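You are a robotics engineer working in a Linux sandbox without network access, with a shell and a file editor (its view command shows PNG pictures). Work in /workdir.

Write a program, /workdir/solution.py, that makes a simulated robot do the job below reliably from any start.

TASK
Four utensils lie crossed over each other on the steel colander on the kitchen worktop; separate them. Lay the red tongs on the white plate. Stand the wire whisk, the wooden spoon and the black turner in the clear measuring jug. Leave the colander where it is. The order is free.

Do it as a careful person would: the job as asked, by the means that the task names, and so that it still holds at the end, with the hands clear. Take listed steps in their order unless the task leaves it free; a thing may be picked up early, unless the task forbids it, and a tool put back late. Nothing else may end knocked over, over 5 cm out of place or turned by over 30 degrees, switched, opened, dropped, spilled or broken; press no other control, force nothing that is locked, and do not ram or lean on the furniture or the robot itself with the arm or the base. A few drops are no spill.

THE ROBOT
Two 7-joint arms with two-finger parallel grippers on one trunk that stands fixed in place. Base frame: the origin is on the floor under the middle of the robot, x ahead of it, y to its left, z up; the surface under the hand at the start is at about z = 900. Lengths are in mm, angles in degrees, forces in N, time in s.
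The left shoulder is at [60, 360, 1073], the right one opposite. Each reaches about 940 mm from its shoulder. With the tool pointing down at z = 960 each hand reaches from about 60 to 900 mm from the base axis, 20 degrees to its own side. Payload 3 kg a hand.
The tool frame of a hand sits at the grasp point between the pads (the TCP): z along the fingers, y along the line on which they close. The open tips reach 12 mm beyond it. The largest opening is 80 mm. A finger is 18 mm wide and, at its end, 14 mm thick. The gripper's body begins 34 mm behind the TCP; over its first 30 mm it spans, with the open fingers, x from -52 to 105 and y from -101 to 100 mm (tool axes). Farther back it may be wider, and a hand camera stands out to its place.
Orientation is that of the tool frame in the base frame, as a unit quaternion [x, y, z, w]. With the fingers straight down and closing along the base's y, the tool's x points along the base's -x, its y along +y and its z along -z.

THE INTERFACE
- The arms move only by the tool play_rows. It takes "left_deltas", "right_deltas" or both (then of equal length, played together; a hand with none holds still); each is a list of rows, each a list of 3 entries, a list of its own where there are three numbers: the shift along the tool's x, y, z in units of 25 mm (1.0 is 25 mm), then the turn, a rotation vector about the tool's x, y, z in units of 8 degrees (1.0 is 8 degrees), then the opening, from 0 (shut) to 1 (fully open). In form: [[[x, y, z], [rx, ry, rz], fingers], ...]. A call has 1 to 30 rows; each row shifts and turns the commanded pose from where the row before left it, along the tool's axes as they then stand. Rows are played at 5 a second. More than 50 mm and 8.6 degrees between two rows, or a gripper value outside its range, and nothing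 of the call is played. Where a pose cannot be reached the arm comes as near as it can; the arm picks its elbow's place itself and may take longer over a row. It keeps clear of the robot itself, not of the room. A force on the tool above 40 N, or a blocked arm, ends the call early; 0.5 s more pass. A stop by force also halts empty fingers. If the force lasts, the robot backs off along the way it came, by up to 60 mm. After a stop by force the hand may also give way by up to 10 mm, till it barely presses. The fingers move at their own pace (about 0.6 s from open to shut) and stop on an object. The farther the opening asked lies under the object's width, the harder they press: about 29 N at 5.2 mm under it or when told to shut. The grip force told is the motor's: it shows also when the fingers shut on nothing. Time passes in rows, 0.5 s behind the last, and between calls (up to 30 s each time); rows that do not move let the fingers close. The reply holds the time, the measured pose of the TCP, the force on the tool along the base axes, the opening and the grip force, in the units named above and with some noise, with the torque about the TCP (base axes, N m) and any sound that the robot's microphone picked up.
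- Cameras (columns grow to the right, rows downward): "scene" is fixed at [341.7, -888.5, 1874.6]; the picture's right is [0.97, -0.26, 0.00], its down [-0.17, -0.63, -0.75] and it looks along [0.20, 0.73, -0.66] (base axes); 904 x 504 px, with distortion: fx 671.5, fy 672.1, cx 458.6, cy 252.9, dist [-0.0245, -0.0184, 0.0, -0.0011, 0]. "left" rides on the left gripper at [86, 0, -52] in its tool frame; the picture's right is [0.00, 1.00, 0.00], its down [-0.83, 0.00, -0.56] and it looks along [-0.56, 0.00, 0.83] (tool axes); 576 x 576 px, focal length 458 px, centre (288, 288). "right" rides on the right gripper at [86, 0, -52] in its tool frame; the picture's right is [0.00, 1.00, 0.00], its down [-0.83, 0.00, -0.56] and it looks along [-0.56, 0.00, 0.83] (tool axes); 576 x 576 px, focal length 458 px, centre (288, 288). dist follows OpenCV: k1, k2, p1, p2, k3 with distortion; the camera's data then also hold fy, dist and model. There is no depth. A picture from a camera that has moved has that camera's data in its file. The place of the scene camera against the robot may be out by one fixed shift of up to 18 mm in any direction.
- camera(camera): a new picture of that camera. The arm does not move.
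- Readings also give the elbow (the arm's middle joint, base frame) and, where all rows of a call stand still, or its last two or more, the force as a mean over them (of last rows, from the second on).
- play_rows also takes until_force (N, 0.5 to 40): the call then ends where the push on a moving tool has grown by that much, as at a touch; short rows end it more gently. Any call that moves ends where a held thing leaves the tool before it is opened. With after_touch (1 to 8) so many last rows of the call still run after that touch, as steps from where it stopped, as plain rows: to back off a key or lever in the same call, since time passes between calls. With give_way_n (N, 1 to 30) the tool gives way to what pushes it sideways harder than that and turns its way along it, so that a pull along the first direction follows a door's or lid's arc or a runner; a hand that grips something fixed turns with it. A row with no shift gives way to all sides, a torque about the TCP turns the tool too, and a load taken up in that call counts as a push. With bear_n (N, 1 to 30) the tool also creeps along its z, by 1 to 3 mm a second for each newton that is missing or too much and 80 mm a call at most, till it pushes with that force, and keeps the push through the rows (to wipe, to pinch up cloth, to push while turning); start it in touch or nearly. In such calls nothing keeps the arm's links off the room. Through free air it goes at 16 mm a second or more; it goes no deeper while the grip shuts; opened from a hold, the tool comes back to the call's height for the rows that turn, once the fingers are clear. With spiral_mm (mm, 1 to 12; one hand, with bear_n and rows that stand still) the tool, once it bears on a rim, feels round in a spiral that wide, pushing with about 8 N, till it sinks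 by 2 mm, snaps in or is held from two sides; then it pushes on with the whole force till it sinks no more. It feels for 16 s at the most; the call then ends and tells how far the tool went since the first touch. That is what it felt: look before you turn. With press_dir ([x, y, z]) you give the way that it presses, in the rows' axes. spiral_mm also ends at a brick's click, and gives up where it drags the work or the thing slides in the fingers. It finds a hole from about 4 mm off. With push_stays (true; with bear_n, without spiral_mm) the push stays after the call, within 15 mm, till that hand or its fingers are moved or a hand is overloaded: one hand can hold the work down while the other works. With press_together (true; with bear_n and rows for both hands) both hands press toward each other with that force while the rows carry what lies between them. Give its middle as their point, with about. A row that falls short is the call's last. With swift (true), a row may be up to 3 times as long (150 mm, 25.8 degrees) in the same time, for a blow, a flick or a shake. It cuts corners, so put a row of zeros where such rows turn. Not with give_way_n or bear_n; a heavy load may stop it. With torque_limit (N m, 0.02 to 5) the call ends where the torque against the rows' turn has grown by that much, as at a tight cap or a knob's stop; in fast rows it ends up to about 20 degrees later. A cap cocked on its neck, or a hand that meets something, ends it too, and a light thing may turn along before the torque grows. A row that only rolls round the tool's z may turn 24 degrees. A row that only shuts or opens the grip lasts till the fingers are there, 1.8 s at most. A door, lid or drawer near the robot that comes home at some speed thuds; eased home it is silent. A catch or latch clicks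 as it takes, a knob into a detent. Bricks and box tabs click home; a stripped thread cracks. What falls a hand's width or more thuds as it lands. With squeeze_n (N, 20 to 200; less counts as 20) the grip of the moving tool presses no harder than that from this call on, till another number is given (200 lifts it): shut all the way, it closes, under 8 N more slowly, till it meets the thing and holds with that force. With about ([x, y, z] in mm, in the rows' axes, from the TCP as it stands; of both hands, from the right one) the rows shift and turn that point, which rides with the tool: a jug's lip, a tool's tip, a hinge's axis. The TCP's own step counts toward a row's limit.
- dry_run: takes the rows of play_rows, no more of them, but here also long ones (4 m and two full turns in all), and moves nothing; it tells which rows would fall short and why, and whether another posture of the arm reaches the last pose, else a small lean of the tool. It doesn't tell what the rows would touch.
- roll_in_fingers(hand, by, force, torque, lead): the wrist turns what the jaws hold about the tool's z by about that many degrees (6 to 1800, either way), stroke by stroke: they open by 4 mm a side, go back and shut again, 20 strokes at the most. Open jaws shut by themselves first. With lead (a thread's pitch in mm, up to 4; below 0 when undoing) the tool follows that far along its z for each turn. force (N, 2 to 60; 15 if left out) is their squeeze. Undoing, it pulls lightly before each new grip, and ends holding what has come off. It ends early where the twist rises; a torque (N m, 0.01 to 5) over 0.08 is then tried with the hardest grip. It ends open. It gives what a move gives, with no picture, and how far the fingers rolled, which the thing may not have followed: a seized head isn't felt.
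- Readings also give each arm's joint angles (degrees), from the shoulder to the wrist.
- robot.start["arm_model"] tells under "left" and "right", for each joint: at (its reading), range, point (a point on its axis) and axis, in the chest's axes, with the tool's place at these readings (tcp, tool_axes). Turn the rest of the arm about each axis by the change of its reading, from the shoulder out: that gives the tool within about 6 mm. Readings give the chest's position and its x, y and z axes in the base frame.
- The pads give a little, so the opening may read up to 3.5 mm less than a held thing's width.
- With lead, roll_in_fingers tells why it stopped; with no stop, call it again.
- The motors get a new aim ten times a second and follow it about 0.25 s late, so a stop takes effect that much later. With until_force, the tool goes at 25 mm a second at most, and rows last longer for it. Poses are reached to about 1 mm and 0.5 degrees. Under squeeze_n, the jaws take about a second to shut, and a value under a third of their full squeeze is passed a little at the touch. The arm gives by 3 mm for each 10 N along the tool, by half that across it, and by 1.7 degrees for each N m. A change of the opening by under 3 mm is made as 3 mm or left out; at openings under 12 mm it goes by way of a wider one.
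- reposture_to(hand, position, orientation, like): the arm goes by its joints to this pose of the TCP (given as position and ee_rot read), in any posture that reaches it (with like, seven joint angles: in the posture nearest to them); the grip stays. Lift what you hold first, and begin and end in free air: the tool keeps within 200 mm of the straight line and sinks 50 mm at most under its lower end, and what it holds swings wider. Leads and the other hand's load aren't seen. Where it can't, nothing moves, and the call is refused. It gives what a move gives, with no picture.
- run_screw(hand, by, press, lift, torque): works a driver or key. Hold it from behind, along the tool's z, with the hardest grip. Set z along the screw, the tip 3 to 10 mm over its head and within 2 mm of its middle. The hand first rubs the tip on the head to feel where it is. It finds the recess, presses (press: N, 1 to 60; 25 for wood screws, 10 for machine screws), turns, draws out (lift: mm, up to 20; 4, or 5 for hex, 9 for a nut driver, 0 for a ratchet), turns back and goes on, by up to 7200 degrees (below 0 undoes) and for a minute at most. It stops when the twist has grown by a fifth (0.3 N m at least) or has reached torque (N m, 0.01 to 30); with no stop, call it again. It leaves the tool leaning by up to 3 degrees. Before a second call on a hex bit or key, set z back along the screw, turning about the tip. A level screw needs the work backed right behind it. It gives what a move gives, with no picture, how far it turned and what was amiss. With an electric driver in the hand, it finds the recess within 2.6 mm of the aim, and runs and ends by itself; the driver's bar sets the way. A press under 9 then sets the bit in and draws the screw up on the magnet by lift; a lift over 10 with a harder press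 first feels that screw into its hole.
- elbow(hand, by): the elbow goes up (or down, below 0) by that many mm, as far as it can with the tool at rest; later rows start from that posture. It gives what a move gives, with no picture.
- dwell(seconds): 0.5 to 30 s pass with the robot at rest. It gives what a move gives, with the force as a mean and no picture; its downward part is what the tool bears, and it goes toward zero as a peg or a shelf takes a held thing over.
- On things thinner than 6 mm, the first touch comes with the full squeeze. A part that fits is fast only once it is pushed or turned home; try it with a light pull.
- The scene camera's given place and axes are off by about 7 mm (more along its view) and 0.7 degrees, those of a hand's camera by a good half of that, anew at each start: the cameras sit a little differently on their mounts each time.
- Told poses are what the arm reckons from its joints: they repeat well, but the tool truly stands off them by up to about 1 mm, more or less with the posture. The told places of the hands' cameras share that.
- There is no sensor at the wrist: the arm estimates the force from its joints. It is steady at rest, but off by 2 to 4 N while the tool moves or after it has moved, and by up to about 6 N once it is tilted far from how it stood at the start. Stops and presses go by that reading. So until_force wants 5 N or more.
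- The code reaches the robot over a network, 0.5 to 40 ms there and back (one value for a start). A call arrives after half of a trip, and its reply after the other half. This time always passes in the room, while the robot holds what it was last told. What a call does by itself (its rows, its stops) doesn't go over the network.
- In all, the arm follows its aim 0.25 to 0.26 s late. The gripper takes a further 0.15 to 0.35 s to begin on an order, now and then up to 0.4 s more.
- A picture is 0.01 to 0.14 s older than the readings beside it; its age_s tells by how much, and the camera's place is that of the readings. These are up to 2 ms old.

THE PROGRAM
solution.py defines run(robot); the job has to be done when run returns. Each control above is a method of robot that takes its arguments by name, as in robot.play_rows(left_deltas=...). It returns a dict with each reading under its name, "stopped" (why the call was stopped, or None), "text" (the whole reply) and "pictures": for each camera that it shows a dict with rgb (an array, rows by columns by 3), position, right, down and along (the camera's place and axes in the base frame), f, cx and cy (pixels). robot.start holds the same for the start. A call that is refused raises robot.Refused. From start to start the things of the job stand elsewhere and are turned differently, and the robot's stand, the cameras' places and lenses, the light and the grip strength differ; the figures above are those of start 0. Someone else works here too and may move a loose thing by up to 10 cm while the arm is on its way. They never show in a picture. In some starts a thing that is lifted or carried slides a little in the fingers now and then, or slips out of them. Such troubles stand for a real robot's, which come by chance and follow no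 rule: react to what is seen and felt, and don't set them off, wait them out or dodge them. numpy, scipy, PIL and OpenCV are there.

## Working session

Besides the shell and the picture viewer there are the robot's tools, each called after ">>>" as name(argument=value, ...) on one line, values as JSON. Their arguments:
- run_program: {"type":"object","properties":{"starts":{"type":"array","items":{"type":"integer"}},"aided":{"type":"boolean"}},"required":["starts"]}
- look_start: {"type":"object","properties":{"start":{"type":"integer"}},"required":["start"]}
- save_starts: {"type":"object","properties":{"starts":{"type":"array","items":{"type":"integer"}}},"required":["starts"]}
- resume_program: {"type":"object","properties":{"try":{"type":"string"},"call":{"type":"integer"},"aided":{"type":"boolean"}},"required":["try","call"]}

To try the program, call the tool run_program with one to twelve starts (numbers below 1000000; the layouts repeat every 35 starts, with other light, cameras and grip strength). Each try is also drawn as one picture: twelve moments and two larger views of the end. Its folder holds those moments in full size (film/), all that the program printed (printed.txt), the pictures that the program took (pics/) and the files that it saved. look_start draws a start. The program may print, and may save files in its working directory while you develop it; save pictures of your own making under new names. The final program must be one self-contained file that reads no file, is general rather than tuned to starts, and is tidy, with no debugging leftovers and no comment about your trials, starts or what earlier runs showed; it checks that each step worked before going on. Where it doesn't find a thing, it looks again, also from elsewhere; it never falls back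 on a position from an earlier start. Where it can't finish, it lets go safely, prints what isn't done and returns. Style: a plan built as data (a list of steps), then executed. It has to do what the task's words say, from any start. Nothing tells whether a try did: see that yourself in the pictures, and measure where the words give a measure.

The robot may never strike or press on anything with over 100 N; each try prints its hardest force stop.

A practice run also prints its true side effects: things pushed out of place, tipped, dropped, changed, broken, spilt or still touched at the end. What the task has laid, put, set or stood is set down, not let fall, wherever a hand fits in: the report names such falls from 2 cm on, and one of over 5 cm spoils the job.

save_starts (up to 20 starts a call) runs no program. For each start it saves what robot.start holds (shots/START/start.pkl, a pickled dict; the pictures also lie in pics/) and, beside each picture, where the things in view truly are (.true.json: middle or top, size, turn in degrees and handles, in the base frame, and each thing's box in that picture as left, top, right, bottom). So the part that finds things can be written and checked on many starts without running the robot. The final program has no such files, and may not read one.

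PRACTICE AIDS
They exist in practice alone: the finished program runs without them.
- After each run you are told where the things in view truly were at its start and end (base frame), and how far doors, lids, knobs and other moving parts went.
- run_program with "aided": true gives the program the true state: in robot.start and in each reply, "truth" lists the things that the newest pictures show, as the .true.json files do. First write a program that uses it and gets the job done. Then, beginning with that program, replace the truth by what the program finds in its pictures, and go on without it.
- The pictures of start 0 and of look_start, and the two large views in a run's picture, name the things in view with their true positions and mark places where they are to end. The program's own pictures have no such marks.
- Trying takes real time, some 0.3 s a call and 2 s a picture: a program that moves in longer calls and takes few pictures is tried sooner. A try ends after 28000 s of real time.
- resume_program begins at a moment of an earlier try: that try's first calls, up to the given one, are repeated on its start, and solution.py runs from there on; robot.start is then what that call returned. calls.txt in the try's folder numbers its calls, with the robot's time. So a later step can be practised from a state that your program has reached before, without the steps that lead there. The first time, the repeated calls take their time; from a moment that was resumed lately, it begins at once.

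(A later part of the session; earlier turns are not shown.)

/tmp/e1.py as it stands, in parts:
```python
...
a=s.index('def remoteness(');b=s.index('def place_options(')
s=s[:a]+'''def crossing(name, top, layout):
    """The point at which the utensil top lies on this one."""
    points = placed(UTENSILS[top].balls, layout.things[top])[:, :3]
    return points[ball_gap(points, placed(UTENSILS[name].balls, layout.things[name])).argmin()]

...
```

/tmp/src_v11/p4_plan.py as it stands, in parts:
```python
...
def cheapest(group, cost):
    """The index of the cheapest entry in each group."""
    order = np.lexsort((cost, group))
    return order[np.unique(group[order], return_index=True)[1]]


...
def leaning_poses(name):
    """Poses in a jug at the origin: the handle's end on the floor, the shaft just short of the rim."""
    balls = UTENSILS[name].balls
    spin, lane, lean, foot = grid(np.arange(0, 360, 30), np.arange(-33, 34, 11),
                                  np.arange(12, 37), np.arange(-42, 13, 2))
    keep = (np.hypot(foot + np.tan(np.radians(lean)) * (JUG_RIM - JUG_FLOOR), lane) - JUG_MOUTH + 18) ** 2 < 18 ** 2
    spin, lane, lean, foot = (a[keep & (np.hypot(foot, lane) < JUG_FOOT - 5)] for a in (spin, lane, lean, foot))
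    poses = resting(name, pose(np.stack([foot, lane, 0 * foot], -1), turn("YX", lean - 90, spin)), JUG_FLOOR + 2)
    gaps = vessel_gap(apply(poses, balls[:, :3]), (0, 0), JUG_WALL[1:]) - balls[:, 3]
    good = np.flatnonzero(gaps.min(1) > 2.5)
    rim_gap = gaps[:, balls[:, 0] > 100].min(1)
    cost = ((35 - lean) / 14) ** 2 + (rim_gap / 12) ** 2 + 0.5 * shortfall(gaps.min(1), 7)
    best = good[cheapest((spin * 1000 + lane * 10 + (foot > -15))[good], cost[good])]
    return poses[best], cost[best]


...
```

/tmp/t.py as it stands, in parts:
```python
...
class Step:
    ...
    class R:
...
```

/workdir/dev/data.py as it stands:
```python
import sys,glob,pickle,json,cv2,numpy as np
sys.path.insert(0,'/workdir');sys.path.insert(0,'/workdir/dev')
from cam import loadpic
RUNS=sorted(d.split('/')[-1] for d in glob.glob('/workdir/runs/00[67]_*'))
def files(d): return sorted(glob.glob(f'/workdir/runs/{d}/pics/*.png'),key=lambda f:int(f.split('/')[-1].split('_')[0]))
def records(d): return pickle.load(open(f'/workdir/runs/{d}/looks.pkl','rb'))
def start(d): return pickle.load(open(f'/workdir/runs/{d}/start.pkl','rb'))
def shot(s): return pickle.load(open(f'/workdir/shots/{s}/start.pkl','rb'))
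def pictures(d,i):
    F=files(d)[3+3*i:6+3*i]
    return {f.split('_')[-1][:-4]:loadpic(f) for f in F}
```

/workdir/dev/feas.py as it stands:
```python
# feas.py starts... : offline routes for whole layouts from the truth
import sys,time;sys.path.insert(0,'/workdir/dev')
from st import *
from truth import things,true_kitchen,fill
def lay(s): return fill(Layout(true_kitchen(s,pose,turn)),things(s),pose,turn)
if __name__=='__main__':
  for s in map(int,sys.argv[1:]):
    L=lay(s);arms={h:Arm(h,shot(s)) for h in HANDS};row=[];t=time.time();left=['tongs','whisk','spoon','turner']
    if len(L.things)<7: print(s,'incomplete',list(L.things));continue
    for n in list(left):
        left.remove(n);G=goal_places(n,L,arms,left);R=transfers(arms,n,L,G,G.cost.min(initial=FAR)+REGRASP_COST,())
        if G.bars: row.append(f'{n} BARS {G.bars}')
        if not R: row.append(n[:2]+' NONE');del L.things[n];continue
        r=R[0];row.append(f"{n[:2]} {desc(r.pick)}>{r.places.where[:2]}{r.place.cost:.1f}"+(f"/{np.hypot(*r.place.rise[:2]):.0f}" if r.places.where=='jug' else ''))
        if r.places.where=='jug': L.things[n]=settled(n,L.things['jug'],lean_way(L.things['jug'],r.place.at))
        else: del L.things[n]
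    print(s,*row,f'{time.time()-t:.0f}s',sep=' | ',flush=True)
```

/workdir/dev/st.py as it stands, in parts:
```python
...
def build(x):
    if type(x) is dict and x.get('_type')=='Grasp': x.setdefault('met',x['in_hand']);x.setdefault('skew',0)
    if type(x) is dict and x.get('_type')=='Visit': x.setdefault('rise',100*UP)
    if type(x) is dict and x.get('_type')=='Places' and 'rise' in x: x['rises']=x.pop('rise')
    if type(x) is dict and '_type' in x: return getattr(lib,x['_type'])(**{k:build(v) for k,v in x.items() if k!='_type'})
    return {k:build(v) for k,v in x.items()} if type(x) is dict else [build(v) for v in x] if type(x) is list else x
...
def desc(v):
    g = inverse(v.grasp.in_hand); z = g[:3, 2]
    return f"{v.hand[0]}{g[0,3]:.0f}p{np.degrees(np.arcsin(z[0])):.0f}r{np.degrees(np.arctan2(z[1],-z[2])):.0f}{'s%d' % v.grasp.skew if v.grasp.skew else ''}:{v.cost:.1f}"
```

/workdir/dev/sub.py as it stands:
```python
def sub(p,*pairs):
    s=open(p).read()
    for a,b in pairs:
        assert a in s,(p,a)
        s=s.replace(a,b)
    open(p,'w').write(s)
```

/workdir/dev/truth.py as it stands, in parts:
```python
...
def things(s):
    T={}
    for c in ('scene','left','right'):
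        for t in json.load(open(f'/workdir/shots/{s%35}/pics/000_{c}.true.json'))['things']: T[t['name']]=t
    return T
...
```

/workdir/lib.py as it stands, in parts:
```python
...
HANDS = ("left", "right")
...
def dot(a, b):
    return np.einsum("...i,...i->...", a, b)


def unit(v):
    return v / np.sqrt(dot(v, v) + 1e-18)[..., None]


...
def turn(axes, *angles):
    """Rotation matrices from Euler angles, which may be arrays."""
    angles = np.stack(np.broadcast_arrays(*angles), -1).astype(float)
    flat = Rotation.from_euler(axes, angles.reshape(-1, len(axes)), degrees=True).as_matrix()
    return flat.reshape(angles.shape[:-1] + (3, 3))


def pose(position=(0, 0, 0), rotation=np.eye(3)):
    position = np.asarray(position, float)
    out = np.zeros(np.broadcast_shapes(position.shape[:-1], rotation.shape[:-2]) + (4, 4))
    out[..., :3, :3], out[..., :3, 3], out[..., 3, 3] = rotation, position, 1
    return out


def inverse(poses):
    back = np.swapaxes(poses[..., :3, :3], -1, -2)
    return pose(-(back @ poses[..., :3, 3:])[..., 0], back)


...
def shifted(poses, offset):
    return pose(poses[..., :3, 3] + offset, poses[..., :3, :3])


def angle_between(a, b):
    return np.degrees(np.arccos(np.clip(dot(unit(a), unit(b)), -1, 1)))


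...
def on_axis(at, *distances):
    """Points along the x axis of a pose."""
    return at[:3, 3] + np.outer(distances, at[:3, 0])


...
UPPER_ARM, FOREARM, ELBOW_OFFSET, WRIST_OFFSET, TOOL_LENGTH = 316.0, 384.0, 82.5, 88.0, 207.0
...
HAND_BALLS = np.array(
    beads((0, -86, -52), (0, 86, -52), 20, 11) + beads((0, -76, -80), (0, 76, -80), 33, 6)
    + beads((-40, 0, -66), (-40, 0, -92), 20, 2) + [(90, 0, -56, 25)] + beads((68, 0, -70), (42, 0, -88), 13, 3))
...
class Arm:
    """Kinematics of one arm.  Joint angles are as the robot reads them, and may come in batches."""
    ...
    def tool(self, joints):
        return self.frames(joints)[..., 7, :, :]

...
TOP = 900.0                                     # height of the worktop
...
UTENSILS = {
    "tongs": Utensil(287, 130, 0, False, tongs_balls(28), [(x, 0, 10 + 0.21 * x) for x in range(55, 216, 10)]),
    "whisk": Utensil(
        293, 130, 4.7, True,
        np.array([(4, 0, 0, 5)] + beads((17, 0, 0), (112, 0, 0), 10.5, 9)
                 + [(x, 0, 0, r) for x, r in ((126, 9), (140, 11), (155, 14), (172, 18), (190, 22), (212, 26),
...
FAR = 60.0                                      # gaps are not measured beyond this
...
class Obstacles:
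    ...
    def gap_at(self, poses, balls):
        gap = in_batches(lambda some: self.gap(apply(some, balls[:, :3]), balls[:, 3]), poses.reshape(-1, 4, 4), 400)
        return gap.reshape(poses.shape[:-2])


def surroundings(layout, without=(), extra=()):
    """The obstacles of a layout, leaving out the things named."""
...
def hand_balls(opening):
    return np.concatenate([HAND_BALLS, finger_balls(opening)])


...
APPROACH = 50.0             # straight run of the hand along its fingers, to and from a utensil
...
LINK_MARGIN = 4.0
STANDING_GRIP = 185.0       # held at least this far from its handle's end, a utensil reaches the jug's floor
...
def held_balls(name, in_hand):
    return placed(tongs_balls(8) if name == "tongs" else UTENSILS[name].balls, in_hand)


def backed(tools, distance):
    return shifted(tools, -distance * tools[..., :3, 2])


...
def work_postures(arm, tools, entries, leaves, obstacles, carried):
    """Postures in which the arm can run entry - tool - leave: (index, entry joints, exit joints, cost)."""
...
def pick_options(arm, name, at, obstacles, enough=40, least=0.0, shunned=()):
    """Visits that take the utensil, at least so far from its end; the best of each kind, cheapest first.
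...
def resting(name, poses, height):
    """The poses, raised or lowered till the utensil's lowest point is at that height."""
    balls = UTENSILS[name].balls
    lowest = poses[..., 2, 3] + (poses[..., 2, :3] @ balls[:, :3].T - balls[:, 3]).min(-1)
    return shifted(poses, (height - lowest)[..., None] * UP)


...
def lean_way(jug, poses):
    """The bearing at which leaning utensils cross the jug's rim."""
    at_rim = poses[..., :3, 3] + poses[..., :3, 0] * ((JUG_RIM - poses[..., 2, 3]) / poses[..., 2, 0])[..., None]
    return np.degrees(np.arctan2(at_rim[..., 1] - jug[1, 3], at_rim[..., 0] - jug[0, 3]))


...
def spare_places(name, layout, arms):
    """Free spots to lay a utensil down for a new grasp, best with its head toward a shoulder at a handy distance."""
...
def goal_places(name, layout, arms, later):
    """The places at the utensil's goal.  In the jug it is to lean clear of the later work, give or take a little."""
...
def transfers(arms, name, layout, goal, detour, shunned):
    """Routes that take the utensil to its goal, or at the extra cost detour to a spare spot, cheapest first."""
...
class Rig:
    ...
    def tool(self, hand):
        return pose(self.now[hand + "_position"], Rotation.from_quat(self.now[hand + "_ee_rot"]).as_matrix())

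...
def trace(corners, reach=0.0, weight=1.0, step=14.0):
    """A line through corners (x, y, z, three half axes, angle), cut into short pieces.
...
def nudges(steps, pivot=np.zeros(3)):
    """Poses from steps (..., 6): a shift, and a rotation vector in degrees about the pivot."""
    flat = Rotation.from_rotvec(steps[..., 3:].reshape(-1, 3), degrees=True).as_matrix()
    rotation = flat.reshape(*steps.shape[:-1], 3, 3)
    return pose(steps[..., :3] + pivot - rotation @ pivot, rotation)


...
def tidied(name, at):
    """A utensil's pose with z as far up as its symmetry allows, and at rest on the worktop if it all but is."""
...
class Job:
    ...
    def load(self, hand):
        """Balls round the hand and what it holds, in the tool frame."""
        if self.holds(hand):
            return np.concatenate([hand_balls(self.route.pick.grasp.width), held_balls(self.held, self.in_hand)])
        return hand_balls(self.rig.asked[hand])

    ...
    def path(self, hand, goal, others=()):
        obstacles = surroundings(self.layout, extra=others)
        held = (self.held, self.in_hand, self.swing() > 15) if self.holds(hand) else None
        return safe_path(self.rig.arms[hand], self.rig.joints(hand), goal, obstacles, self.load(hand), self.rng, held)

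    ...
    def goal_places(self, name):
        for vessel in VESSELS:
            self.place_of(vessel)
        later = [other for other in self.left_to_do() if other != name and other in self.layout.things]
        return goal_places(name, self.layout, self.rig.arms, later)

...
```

```bash
cd /workdir; export OMP_NUM_THREADS=1 OPENBLAS_NUM_THREADS=1; cat > /tmp/wh.py <<'EOF'
import sys,time,re;sys.path.insert(0,'/workdir/dev')
from st import *
import os
rows=[]
for d in sorted(glob.glob('/workdir/runs/0[12]*/trace.pkl')):
    run=d.split('/')[-2]
    try: SS=pickle.load(open(d,'rb'))['states']
    except Exception as e: continue
    log=open(os.path.dirname(d)+'/log.txt').read()
    for k,s in enumerate(SS):
        if s['step']=='put' and s['args'][0]=='whisk' and SS[k-1]['step']=='lift' and s.get('in_hand') is not None:
            try: S=build(s)
            except Exception: continue
            r=S['route'];h=r.pick.hand;T=pose(S['now'][h+'_position'],Rotation.from_quat(S['now'][h+'_ee_rot']).as_matrix())
            if r.pick.at[2,3]<1000: continue
            sw=angle_between(S['in_hand'][:3,0],r.pick.grasp.in_hand[:3,0]);gap=surroundings(S['layout']).gap_at(T@S['in_hand'],UTENSILS['whisk'].balls)
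            end=next((x['call'] for x in SS[k+1:] if x['step'] not in('choose_place',)),9999)
            mv=[m[1] for m in re.findall(r'#(\d+) t\d+ \w+ moved (\w+)',log) if SS[k-1]['call']<int(m[0])<=end and m[1]!='whisk']
            rows.append((r.pick.grasp.along,f"{run[:3]}:{run.split('start')[1]:5} {desc(r.pick):18} {r.places.where[:3]} rise {T[2,3]-r.pick.tool[2,3]:4.0f} swing {sw:3.0f} gap {gap:3.0f} {' '.join(sorted(set(mv)))}"))
for _,r in sorted(rows): print(r)
EOF
python3 /tmp/wh.py
```

```text
026:64    r151p10r40:2.4     spa rise   81 swing   1 gap  60 
022:69    r152p20r20:1.0     spa rise  122 swing   1 gap  60 
022:62    l163p30r0:0.9      spa rise  192 swing  18 gap  60 
025:64    r165p-10r50:2.6    spa rise  122 swing   1 gap  60 
025:65    r175p0r50:1.9      spa rise  123 swing   1 gap  60 
016:59    r203p-20r0:1.5     jug rise  202 swing  16 gap  60 
022:1003  r215p10r30:1.8     jug rise  171 swing  24 gap  60 
014:29    r215p10r40:3.5     jug rise   72 swing   1 gap  60 
020:134   r215p10r40:2.4     jug rise   71 swing   2 gap  59 
016:67    r215p10r30:1.4     jug rise  172 swing  23 gap  60 
020:68    r215p-10r40:1.8    jug rise   63 swing   0 gap  56 
016:66    r215p-10r30:1.8    jug rise  202 swing  46 gap  56 
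022:107   r216p-20r10:2.1    jug rise  202 swing  16 gap  60 
016:61    r229p20r20:2.1     jug rise  122 swing   1 gap  60 
014:19    r230p10r30:2.3     jug rise  180 swing  22 gap  60 
020:76    r230p0r-20:1.9     jug rise  200 swing  19 gap  60 
020:84    r230p10r30:1.9     jug rise  202 swing  41 gap  60 
020:72    r231p-20r-20:2.3   jug rise  123 swing   1 gap  60 
022:72    r231p-20r-20:2.3   jug rise  122 swing   1 gap  60 
026:37    r231p-20r-10:2.3   jug rise  202 swing   6 gap  60 
014:20    r240p10r30:2.3     jug rise  123 swing   1 gap  60 
020:109   l240p0r-20:2.0     jug rise  122 swing   1 gap  60 
025:39    l240p0r-20:2.0     jug rise  122 swing   6 gap  60 
016:56    r240p0r-40:2.4     jug rise   73 swing  26 gap  -3 jug
016:60    l240p0r-40:2.4     jug rise  131 swing  30 gap  35 
020:205   r240p-10r40:3.2    jug rise  121 swing   1 gap  60 
022:57    r240p-10r-40:2.5   jug rise   63 swing   1 gap  51 jug
026:1002  r240p-10r-40:2.5   spa rise   61 swing  18 gap   8 
026:22    r240p-10r-40:2.5   spa rise   72 swing  28 gap  -3 
026:57    r240p-10r-40:2.5   spa rise   62 swing   1 gap  47 
026:92    r240p-10r-40:2.6   spa rise   73 swing  25 gap   2 
016:58    r250p0r30:2.5      jug rise  202 swing  32 gap  60 
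020:73    r250p0r40:2.9      jug rise  143 swing  49 gap  -3 spoon
025:38    r250p0r40:2.9      jug rise  140 swing  40 gap  12 turner
022:1002  l251p-30r20:2.7    jug rise  211 swing  53 gap  26 
022:92    l251p-30r20:2.7    jug rise  203 swing  35 gap  60 
025:1002  l251p-30r20:2.7    jug rise  212 swing  43 gap  55 
025:57    l251p-30r20:2.7    jug rise  122 swing   2 gap  60 
025:92    l251p-30r20:2.7    jug rise  201 swing  31 gap  60 
```

```bash
cd /workdir; export OMP_NUM_THREADS=1 OPENBLAS_NUM_THREADS=1; cat > dev/crowd.py <<'EOF'
# crowd.py make | run a b : third utensil into a crowded jug, from a spare spot
import sys,time,copy,os;sys.path.insert(0,'/workdir/dev')
from feas import *
if sys.argv[1]=='make':
    pairs=[]
    for d in sorted(glob.glob('/workdir/runs/02*/trace.pkl')):
        SS=[s for s in pickle.load(open(d,'rb'))['states'] if s['step']=='choose_route']
        for s in SS[::-1]:
            T=s['layout']['things']
            if 'jug' not in T: continue
            inj=[n for n in ('whisk','spoon','turner') if n in T and T[n][2,0]>0.7 and np.hypot(*(T[n]-T['jug'])[:2,3])<60]
            if len(inj)==2: pairs.append({n:shifted(T[n],-T['jug'][:3,3]) for n in inj});break
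    L0=pickle.load(open('/tmp/L14.pkl','rb'));rng=np.random.default_rng(0);cases=[]
    for k in range(14):
        L=copy.deepcopy(L0)
        for n in ('whisk','turner'): L.things[n]=L.things[n]@nudges(rng.normal(size=6)*(3,4,4,0,2,2),np.array([150,0,0.]))
        L.things['jug']=shifted(L.things['jug'],rng.normal(size=3)*(2,2,0))
        if k in (4,11): cases.append((34,'spoon',L))
    for k in range(70):
        s=k%35;L=lay(s)
        if len(L.things)<7: continue
        for n in UTENSILS: del L.things[n]
        P=pairs[rng.integers(len(pairs))];R=pose(L.things['jug'][:3,3],turn('z',rng.uniform(-70,70)))
        for n in P: L.things[n]=R@P[n]@nudges(rng.normal(size=6)*(2,2,2,0,1,1),np.array([150,0,0.]))
        n=({'whisk','spoon','turner'}-set(P)).pop();arms={h:Arm(h,shot(s)) for h in HANDS}
        sp=spare_places(n,L,arms.values());i=np.argsort(sp.cost)[rng.integers(20)];L.things[n]=tidied(n,resting(n,sp.poses[i],TOP));cases.append((s,n,L))
    pickle.dump(cases,open('/tmp/crowd.pkl','wb'));print(len(pairs),len(cases))
else:
    cases=pickle.load(open('/tmp/crowd.pkl','rb'))
    for k in eval(sys.argv[2]):
        if k>=len(cases): break
        s,n,L=cases[k];arms={h:Arm(h,shot(s)) for h in HANDS};t=time.time()
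        G=goal_places(n,L,arms,[],*map(int,sys.argv[3:]));R=transfers(arms,n,L,G,999,())
        r=R[0] if R else None
        ways=[int(lean_way(L.things['jug'],L.things[o])) for o in ('whisk','spoon','turner') if o!=n]
        print(k,s,n[:2],ways,len(G.cost),f'{G.cost.min(initial=99):.1f}','NONE' if not r or r.places.where!='jug' else f"{desc(r.pick)} {r.place.cost:.1f} way {lean_way(L.things['jug'],r.place.at):.0f}",f'{time.time()-t:.0f}s',flush=True)
EOF
python3 dev/crowd.py make; python3 dev/crowd.py run "range(0,80,2)" > /tmp/c0.txt & python3 dev/crowd.py run "range(1,80,2)" > /tmp/c1.txt; wait; cat /tmp/c0.txt /tmp/c1.txt | sort -n > /tmp/crowd_a.txt; cat /tmp/crowd_a.txt
```

```text
30 72
0 34 sp [-89, 93] 114 2.5 r202p-10r0:3.2 7.9 way 60 2s
1 34 sp [-109, 90] 313 1.5 NONE 3s
2 0 tu [-25, 142] 60 3.1 r182p-20r0:0.6 5.0 way -91 4s
3 1 tu [-55, 149] 66 3.0 r181p0r180:3.8 6.2 way -170 2s
4 2 tu [-31, 137] 73 3.0 r191p0r180:3.8 4.9 way -155 1s
5 3 sp [-53, 84] 156 2.0 r201p0r0:2.7 4.1 way 178 1s
6 4 tu [30, -99] 111 2.3 r201p0r180:3.9 3.7 way 115 1s
7 5 tu [-100, 69] 107 2.3 r201p-10r0:0.6 4.0 way 136 1s
8 6 tu [-27, 174] 92 2.3 r201p0r180:3.9 3.3 way 55 1s
9 7 tu [-170, 22] 146 1.9 r201p-10r0:0.6 3.5 way 59 2s
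10 8 tu [-12, 148] 51 2.6 r201p0r180:3.9 3.5 way -140 1s
11 9 tu [112, -77] 31 3.3 NONE 1s
12 10 tu [46, -86] 144 2.2 r201p0r180:3.9 3.6 way 129 1s
13 11 sp [-60, 99] 182 2.4 r201p0r0:2.7 3.9 way 164 2s
14 12 tu [155, -13] 184 1.6 r201p0r0:0.4 3.9 way 29 2s
15 13 sp [-36, 116] 245 2.4 r201p0r0:2.7 4.4 way -167 2s
16 14 tu [-37, -6] 418 1.2 r201p-10r0:1.0 2.6 way 87 4s
17 15 sp [-46, 69] 168 1.5 r201p0r0:3.9 2.8 way 163 2s
18 16 wh [-49, 78] 84 2.6 r202p-10r0:1.2 3.5 way -161 2s
19 17 tu [-108, 78] 61 2.3 r201p-10r0:0.6 5.3 way 136 1s
20 18 tu [-116, -160] 128 2.3 l202p-20r0:1.6 3.2 way 47 2s
21 19 tu [-60, -100] 193 1.9 r201p-10r-20:1.0 3.7 way 77 2s
22 20 tu [-107, 11] 47 2.8 r202p-10r180:5.7 3.6 way 115 1s
23 21 tu [-25, 147] 22 3.3 l181p-10r-10:0.3 5.8 way -91 2s
24 22 tu [-86, -133] 114 2.3 r202p-10r180:4.5 4.3 way 28 1s
25 23 wh [-118, 0] 204 3.0 r190p0r0:0.5 4.4 way 128 2s
26 24 tu [-151, -31] 38 3.0 r201p0r180:3.9 4.5 way 70 1s
27 25 sp [-47, -68] 216 2.4 l201p0r0:2.7 3.5 way 149 2s
28 26 tu [-127, 94] 71 2.5 r181p0r0:0.3 5.1 way -16 1s
29 27 tu [125, -69] 68 2.4 r201p-10r0:0.6 6.1 way 1 1s
30 28 tu [69, -127] 92 2.4 r182p-20r0:0.6 5.4 way -41 1s
31 29 tu [-110, -1] 154 1.4 r201p0r180:3.9 4.0 way 101 1s
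32 30 sp [-57, -82] 158 2.4 r201p0r0:2.7 3.8 way 134 2s
33 31 sp [-82, -99] 255 2.4 r201p0r0:2.7 3.8 way 119 2s
34 32 tu [121, -90] 99 1.2 NONE 4s
35 33 sp [-72, 53] 204 1.3 r202p-10r0:3.2 3.7 way 148 1s
36 34 tu [-114, 66] 82 2.3 r181p0r0:0.3 5.4 way 179 1s
37 0 sp [-30, 148] 204 2.9 r201p0r0:2.7 5.4 way 179 1s
38 1 tu [-44, 133] 78 2.3 r201p0r180:4.0 3.5 way -170 1s
39 2 tu [-31, 131] 29 3.1 r201p0r0:0.6 4.9 way -149 2s
40 3 tu [-101, 74] 108 2.3 r201p0r180:3.9 4.0 way 130 1s
41 4 sp [-68, 142] 165 2.4 r201p0r-10:2.5 4.6 way 29 1s
42 5 tu [156, -19] 161 1.7 r201p0r180:3.9 3.6 way -125 1s
43 6 tu [-54, 53] 159 1.2 r201p0r180:3.9 2.9 way 161 1s
44 7 sp [-18, 103] 264 1.3 r201p0r0:2.7 2.2 way -152 2s
45 8 sp [-38, 143] 135 2.8 r201p0r0:2.7 5.7 way 179 1s
46 9 tu [-45, -10] 237 1.7 r201p0r180:3.9 3.2 way -155 2s
47 10 wh [-55, 71] 60 3.4 r202p-10r0:1.2 4.4 way -130 1s
48 11 tu [-70, -118] 198 1.6 r201p-10r0:0.6 4.2 way 81 2s
49 12 sp [-47, 109] 198 2.4 r181p0r0:2.5 3.9 way 164 2s
50 13 sp [-37, -61] 190 2.4 r201p0r-10:2.5 3.7 way 164 2s
51 14 tu [-92, -135] 164 1.9 r201p-10r0:0.6 4.7 way 62 2s
52 15 tu [-62, 115] 98 2.3 r203p-40r0:1.1 4.9 way 151 2s
53 16 sp [-118, 33] 262 2.4 r202p-10r10:3.0 3.9 way 1 2s
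54 17 tu [-62, -18] 104 2.3 r201p0r180:3.9 3.8 way 148 1s
55 18 tu [-54, -15] 248 1.6 l201p-20r10:0.6 3.0 way 134 4s
56 19 tu [128, -86] 60 1.9 NONE 2s
57 20 tu [-12, -56] 149 2.3 r202p-10r180:4.9 3.4 way 155 1s
58 21 tu [-6, -45] 230 1.4 l201p0r180:3.9 2.4 way 154 2s
59 22 tu [-70, 95] 130 2.3 r201p0r0:0.4 3.7 way -136 2s
60 23 tu [-127, 59] 126 2.2 r180p10r0:0.5 3.6 way -16 2s
61 24 tu [-21, -66] 125 2.3 r181p0r0:0.3 3.7 way 119 2s
62 25 tu [-113, 7] 60 3.2 l182p-20r0:0.7 4.1 way 134 2s
63 26 sp [-102, 107] 225 2.4 NONE 2s
64 27 sp [-16, -42] 144 2.4 r202p-10r0:3.2 3.4 way -166 2s
65 28 tu [-43, 62] 141 1.2 r181p-10r-10:0.3 3.4 way 162 3s
66 29 tu [86, -105] 18 3.5 r201p0r180:3.9 7.8 way 145 1s
67 30 tu [145, -91] 13 2.8 NONE 4s
68 31 tu [129, -108] 28 3.0 r180p10r0:0.5 6.1 way 14 1s
69 32 tu [109, -32] 126 2.3 r201p0r0:0.4 3.3 way -164 3s
70 33 sp [-116, 38] 255 2.4 l202p-10r10:3.1 4.1 way 166 2s
71 34 tu [-129, -173] 109 2.3 r201p0r180:3.9 4.4 way -25 1s
```

```bash
cd /workdir; export OMP_NUM_THREADS=1 OPENBLAS_NUM_THREADS=1; python3 - <<'EOF'
import sys;sys.path.insert(0,'dev')
from sub import sub
sub('src/p4_plan.py',
("np.arange(12, 37), np.arange(-42, 13, 2))","np.arange(3, 37), np.arange(-42, 39, 2))"),
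("best = good[cheapest((spin * 1000 + lane * 10 + (foot > -15))[good], cost[good])]","best = good[cheapest((spin * 1000 + lane * 10 + np.digitize(foot, (-14, 2, 16, 28)))[good], cost[good])]"))
EOF
python3 build.py; python3 dev/crowd.py run "range(0,80,2)" > /tmp/c0.txt & python3 dev/crowd.py run "range(1,80,2)" > /tmp/c1.txt; wait; cat /tmp/c0.txt /tmp/c1.txt | sort -n > /tmp/crowd_b.txt; paste <(cut -d']' -f2 /tmp/crowd_a.txt) /tmp/crowd_b.txt | awk '{print}' | column -t | cut -c1-150 | awk 'NR<=2 || /NONE/ || NR%6==0'
```

```text
bash: column: command not found
```

```bash
cd /workdir; paste <(cut -d']' -f2 /tmp/crowd_a.txt) /tmp/crowd_b.txt | awk 'NR<=2 || /NONE/ || NR%5==0'
```

```text
 114 2.5 r202p-10r0:3.2 7.9 way 60 2s	0 34 sp [-89, 93] 678 2.5 r202p-10r0:3.2 7.9 way 60 3s
 313 1.5 NONE 3s	1 34 sp [-109, 90] 1458 1.5 NONE 6s
 73 3.0 r191p0r180:3.8 4.9 way -155 1s	4 2 tu [-31, 137] 283 3.0 r191p0r180:3.8 4.9 way -155 3s
 146 1.9 r201p-10r0:0.6 3.5 way 59 2s	9 7 tu [-170, 22] 716 1.9 r201p-10r0:0.6 3.5 way 59 4s
 31 3.3 NONE 1s	11 9 tu [112, -77] 53 3.3 NONE 2s
 184 1.6 r201p0r0:0.4 3.9 way 29 2s	14 12 tu [155, -13] 821 1.6 r201p0r0:0.4 3.9 way 29 4s
 61 2.3 r201p-10r0:0.6 5.3 way 136 1s	19 17 tu [-108, 78] 287 2.3 r201p-10r0:0.6 5.3 way 136 3s
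 114 2.3 r202p-10r180:4.5 4.3 way 28 1s	24 22 tu [-86, -133] 561 2.3 r202p-10r180:4.5 4.3 way 28 2s
 68 2.4 r201p-10r0:0.6 6.1 way 1 1s	29 27 tu [125, -69] 288 2.4 r201p-10r0:0.6 6.1 way 1 2s
 99 1.2 NONE 4s	34 32 tu [121, -90] 278 1.2 NONE 5s
 29 3.1 r201p0r0:0.6 4.9 way -149 2s	39 2 tu [-31, 131] 98 3.1 r201p0r0:0.6 4.9 way -149 4s
 264 1.3 r201p0r0:2.7 2.2 way -152 2s	44 7 sp [-18, 103] 858 1.3 r201p0r0:2.7 2.2 way -152 4s
 198 2.4 r181p0r0:2.5 3.9 way 164 2s	49 12 sp [-47, 109] 1133 2.4 r181p0r0:2.5 3.9 way 164 4s
 104 2.3 r201p0r180:3.9 3.8 way 148 1s	54 17 tu [-62, -18] 497 2.3 r201p0r180:3.9 3.8 way 148 3s
 60 1.9 NONE 2s	56 19 tu [128, -86] 192 1.9 NONE 3s
 130 2.3 r201p0r0:0.4 3.7 way -136 2s	59 22 tu [-70, 95] 609 2.3 r201p0r0:0.4 3.7 way -136 4s
 225 2.4 NONE 2s	63 26 sp [-102, 107] 1184 2.4 r204p-20r0:4.4 9.9 way -180 2s
 144 2.4 r202p-10r0:3.2 3.4 way -166 2s	64 27 sp [-16, -42] 771 2.4 r202p-10r0:3.2 3.4 way -166 4s
 13 2.8 NONE 4s	67 30 tu [145, -91] 358 2.8 r201p0r0:0.4 9.0 way 75 2s
 126 2.3 r201p0r0:0.4 3.3 way -164 3s	69 32 tu [109, -32] 817 2.3 r201p0r0:0.4 3.3 way -164 6s
```

```bash
cd /workdir; export OMP_NUM_THREADS=1 OPENBLAS_NUM_THREADS=1; cat > /tmp/why.py <<'EOF'
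import sys,time,copy,os;sys.path.insert(0,'/workdir/dev')
from feas import *
cases=pickle.load(open('/tmp/crowd.pkl','rb'))
for k in map(int,sys.argv[1:]):
    s,n,L=cases[k];arms={h:Arm(h,shot(s)) for h in HANDS};jug=L.things['jug']
    print('==',k,s,n,'jug',jug[:2,3],'col',L.things['colander'][:2,3],[(o,(on_axis(L.things[o],0,140,UTENSILS[o].length)-jug[:3,3])[:,:2].round().ravel()) for o in ('whisk','spoon','turner') if o!=n])
    G=goal_places(n,L,arms,[]);w=np.round(lean_way(jug,G.poses)/30)*30;print(dict(zip(*map(lambda a:a.tolist(),np.unique(w,return_counts=True)))))
    ob=surroundings(L,(n,))
    picks=[v for arm in arms.values() for v in pick_options(arm,n,L.things[n],ob,40,STANDING_GRIP)]
    print(len(picks),*[desc(v) for v in picks[:40]])
    tot=np.zeros(4,int)
    for v in picks:
        arm=arms[v.hand];tools=G.poses@inverse(v.grasp.in_hand);outward=unit((tools[:,:3,3]-arm.shoulder)*[1,1,0]);wrist=backed(tools,TOOL_LENGTH)[:,:3,3]
        ch=np.flatnonzero((tools[:,2,2]<0.2)&(dot(tools[:,:3,2],outward)>-0.6)&(np.linalg.norm(wrist-arm.shoulder,axis=1)<810));a=len(ch)
        ch=ch[ob.gap(wrist[ch,None],55)>LINK_MARGIN];b=len(ch)
        gap=np.full(len(ch),FAR)
        for back,up in ((0,0),(.5,0),(1,0),(0,.2),(0,.4),(0,.7),(0,1)):
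            gap=np.minimum(gap,ob.gap_at(shifted(backed(tools[ch],back*APPROACH),up*G.rises[ch]),hand_balls(v.grasp.opening))-4*(back+up>0))
        ch=ch[gap>3];some=tools[ch]
        idx=work_postures(arm,some,shifted(some,G.rises[ch]),backed(some,APPROACH),ob,np.concatenate([HAND_BALLS,held_balls(n,v.grasp.in_hand)]))[0]
        tot+=(a,b,len(ch),len(set(idx)))
        if len(idx): print('  ok',desc(v),len(set(idx)))
    print(tot)
EOF
python3 /tmp/why.py 1 11 34 56
```

```text
== 1 34 spoon jug [ 676.1 -203.9] col [ 879. -114.] [('whisk', array([  15.,   53.,   -7.,  -20.,  -32., -100.])), ('turner', array([-35., -26.,  -7.,  55.,  30., 164.]))]
{-60.0: 234, -30.0: 346, 0.0: 369, 30.0: 305, 60.0: 180, 90.0: 24}
16 r181p0r0:2.5 r181p0r0:2.5 r201p0r0:2.7 r201p0r0:2.7 r182p-10r0:3.0 r182p-10r0:3.0 r180p10r0:3.0 r180p10r0:3.0 r200p10r0:3.2 r200p10r0:3.2 r202p-10r0:3.2 r202p-10r0:3.2 r184p-20r0:3.8 r188p20r0:3.8 r198p20r0:3.9 r204p-20r0:3.9
[12695 10691    88     0]
== 11 9 turner jug [ 843.8 -215.7] col [760. -40.] [('whisk', array([ 31., -12., -13.,  37., -62.,  91.])), ('spoon', array([ -34.,   34.,    4.,  -36.,   47., -116.]))]
{-180.0: 12, -150.0: 5, -120.0: 13, -90.0: 5, 0.0: 6, 150.0: 3, 180.0: 9}
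0
[0 0 0 0]
== 34 32 turner jug [ 703.  -231.8] col [760. -40.] [('whisk', array([-22., -37., -24.,  31., -26., 106.])), ('spoon', array([  31.,   26.,    4.,  -41.,  -26., -117.]))]
{-120.0: 1, -60.0: 1, -30.0: 20, -0.0: 47, 30.0: 77, 60.0: 109, 90.0: 23}
42 r181p-10r0:0.5 r181p-10r0:0.5 r182p-20r0:0.6 r201p-10r0:0.7 r201p-10r0:0.7 r201p0r0:0.7 r201p0r0:0.7 r182p-30r0:0.8 r202p-20r0:0.8 r191p0r0:0.9 r191p0r0:0.9 r202p-30r0:0.9 r183p-40r0:1.0 r182p-20r0:1.0 r203p-40r0:1.2 r202p-20r0:1.2 r181p0r-10:1.4 r181p0r-10:1.4 r201p0r-10:1.5 r201p0r-10:1.5 r182p-10r-10:1.7 r182p-10r-10:1.7 r180p10r-10:1.8 r180p10r-10:1.8 r202p-10r-10:1.8 r202p-10r-10:1.8 r200p10r-10:1.9 r200p10r-10:1.9 r201p10r0:1.9 r201p10r0:1.9 r183p-20r-10:2.1 r203p-20r-10:2.2 r200p20r0:2.2 r193p-20r-10:2.2 r203p-20r-10:2.4 r184p-30r-10:2.5 r204p-30r-10:2.6 r199p20r-10:2.6 r184p-40r-10:3.0 r204p-40r-10:3.1
[6521 5926  101    0]
== 56 19 turner jug [ 674. -300.] col [ 810. -140.] [('whisk', array([-15., -31., -27.,  29., -39.,  95.])), ('spoon', array([  27.,   34.,    6.,  -35.,  -17., -114.]))]
{-60.0: 11, -30.0: 11, 0.0: 23, 30.0: 57, 60.0: 63, 90.0: 27}
6 r181p0r180:3.8 r181p0r180:3.8 r201p0r180:3.9 r201p0r180:3.9 r202p-10r180:4.3 r202p-10r180:4.5
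[762 688   1   0]
```

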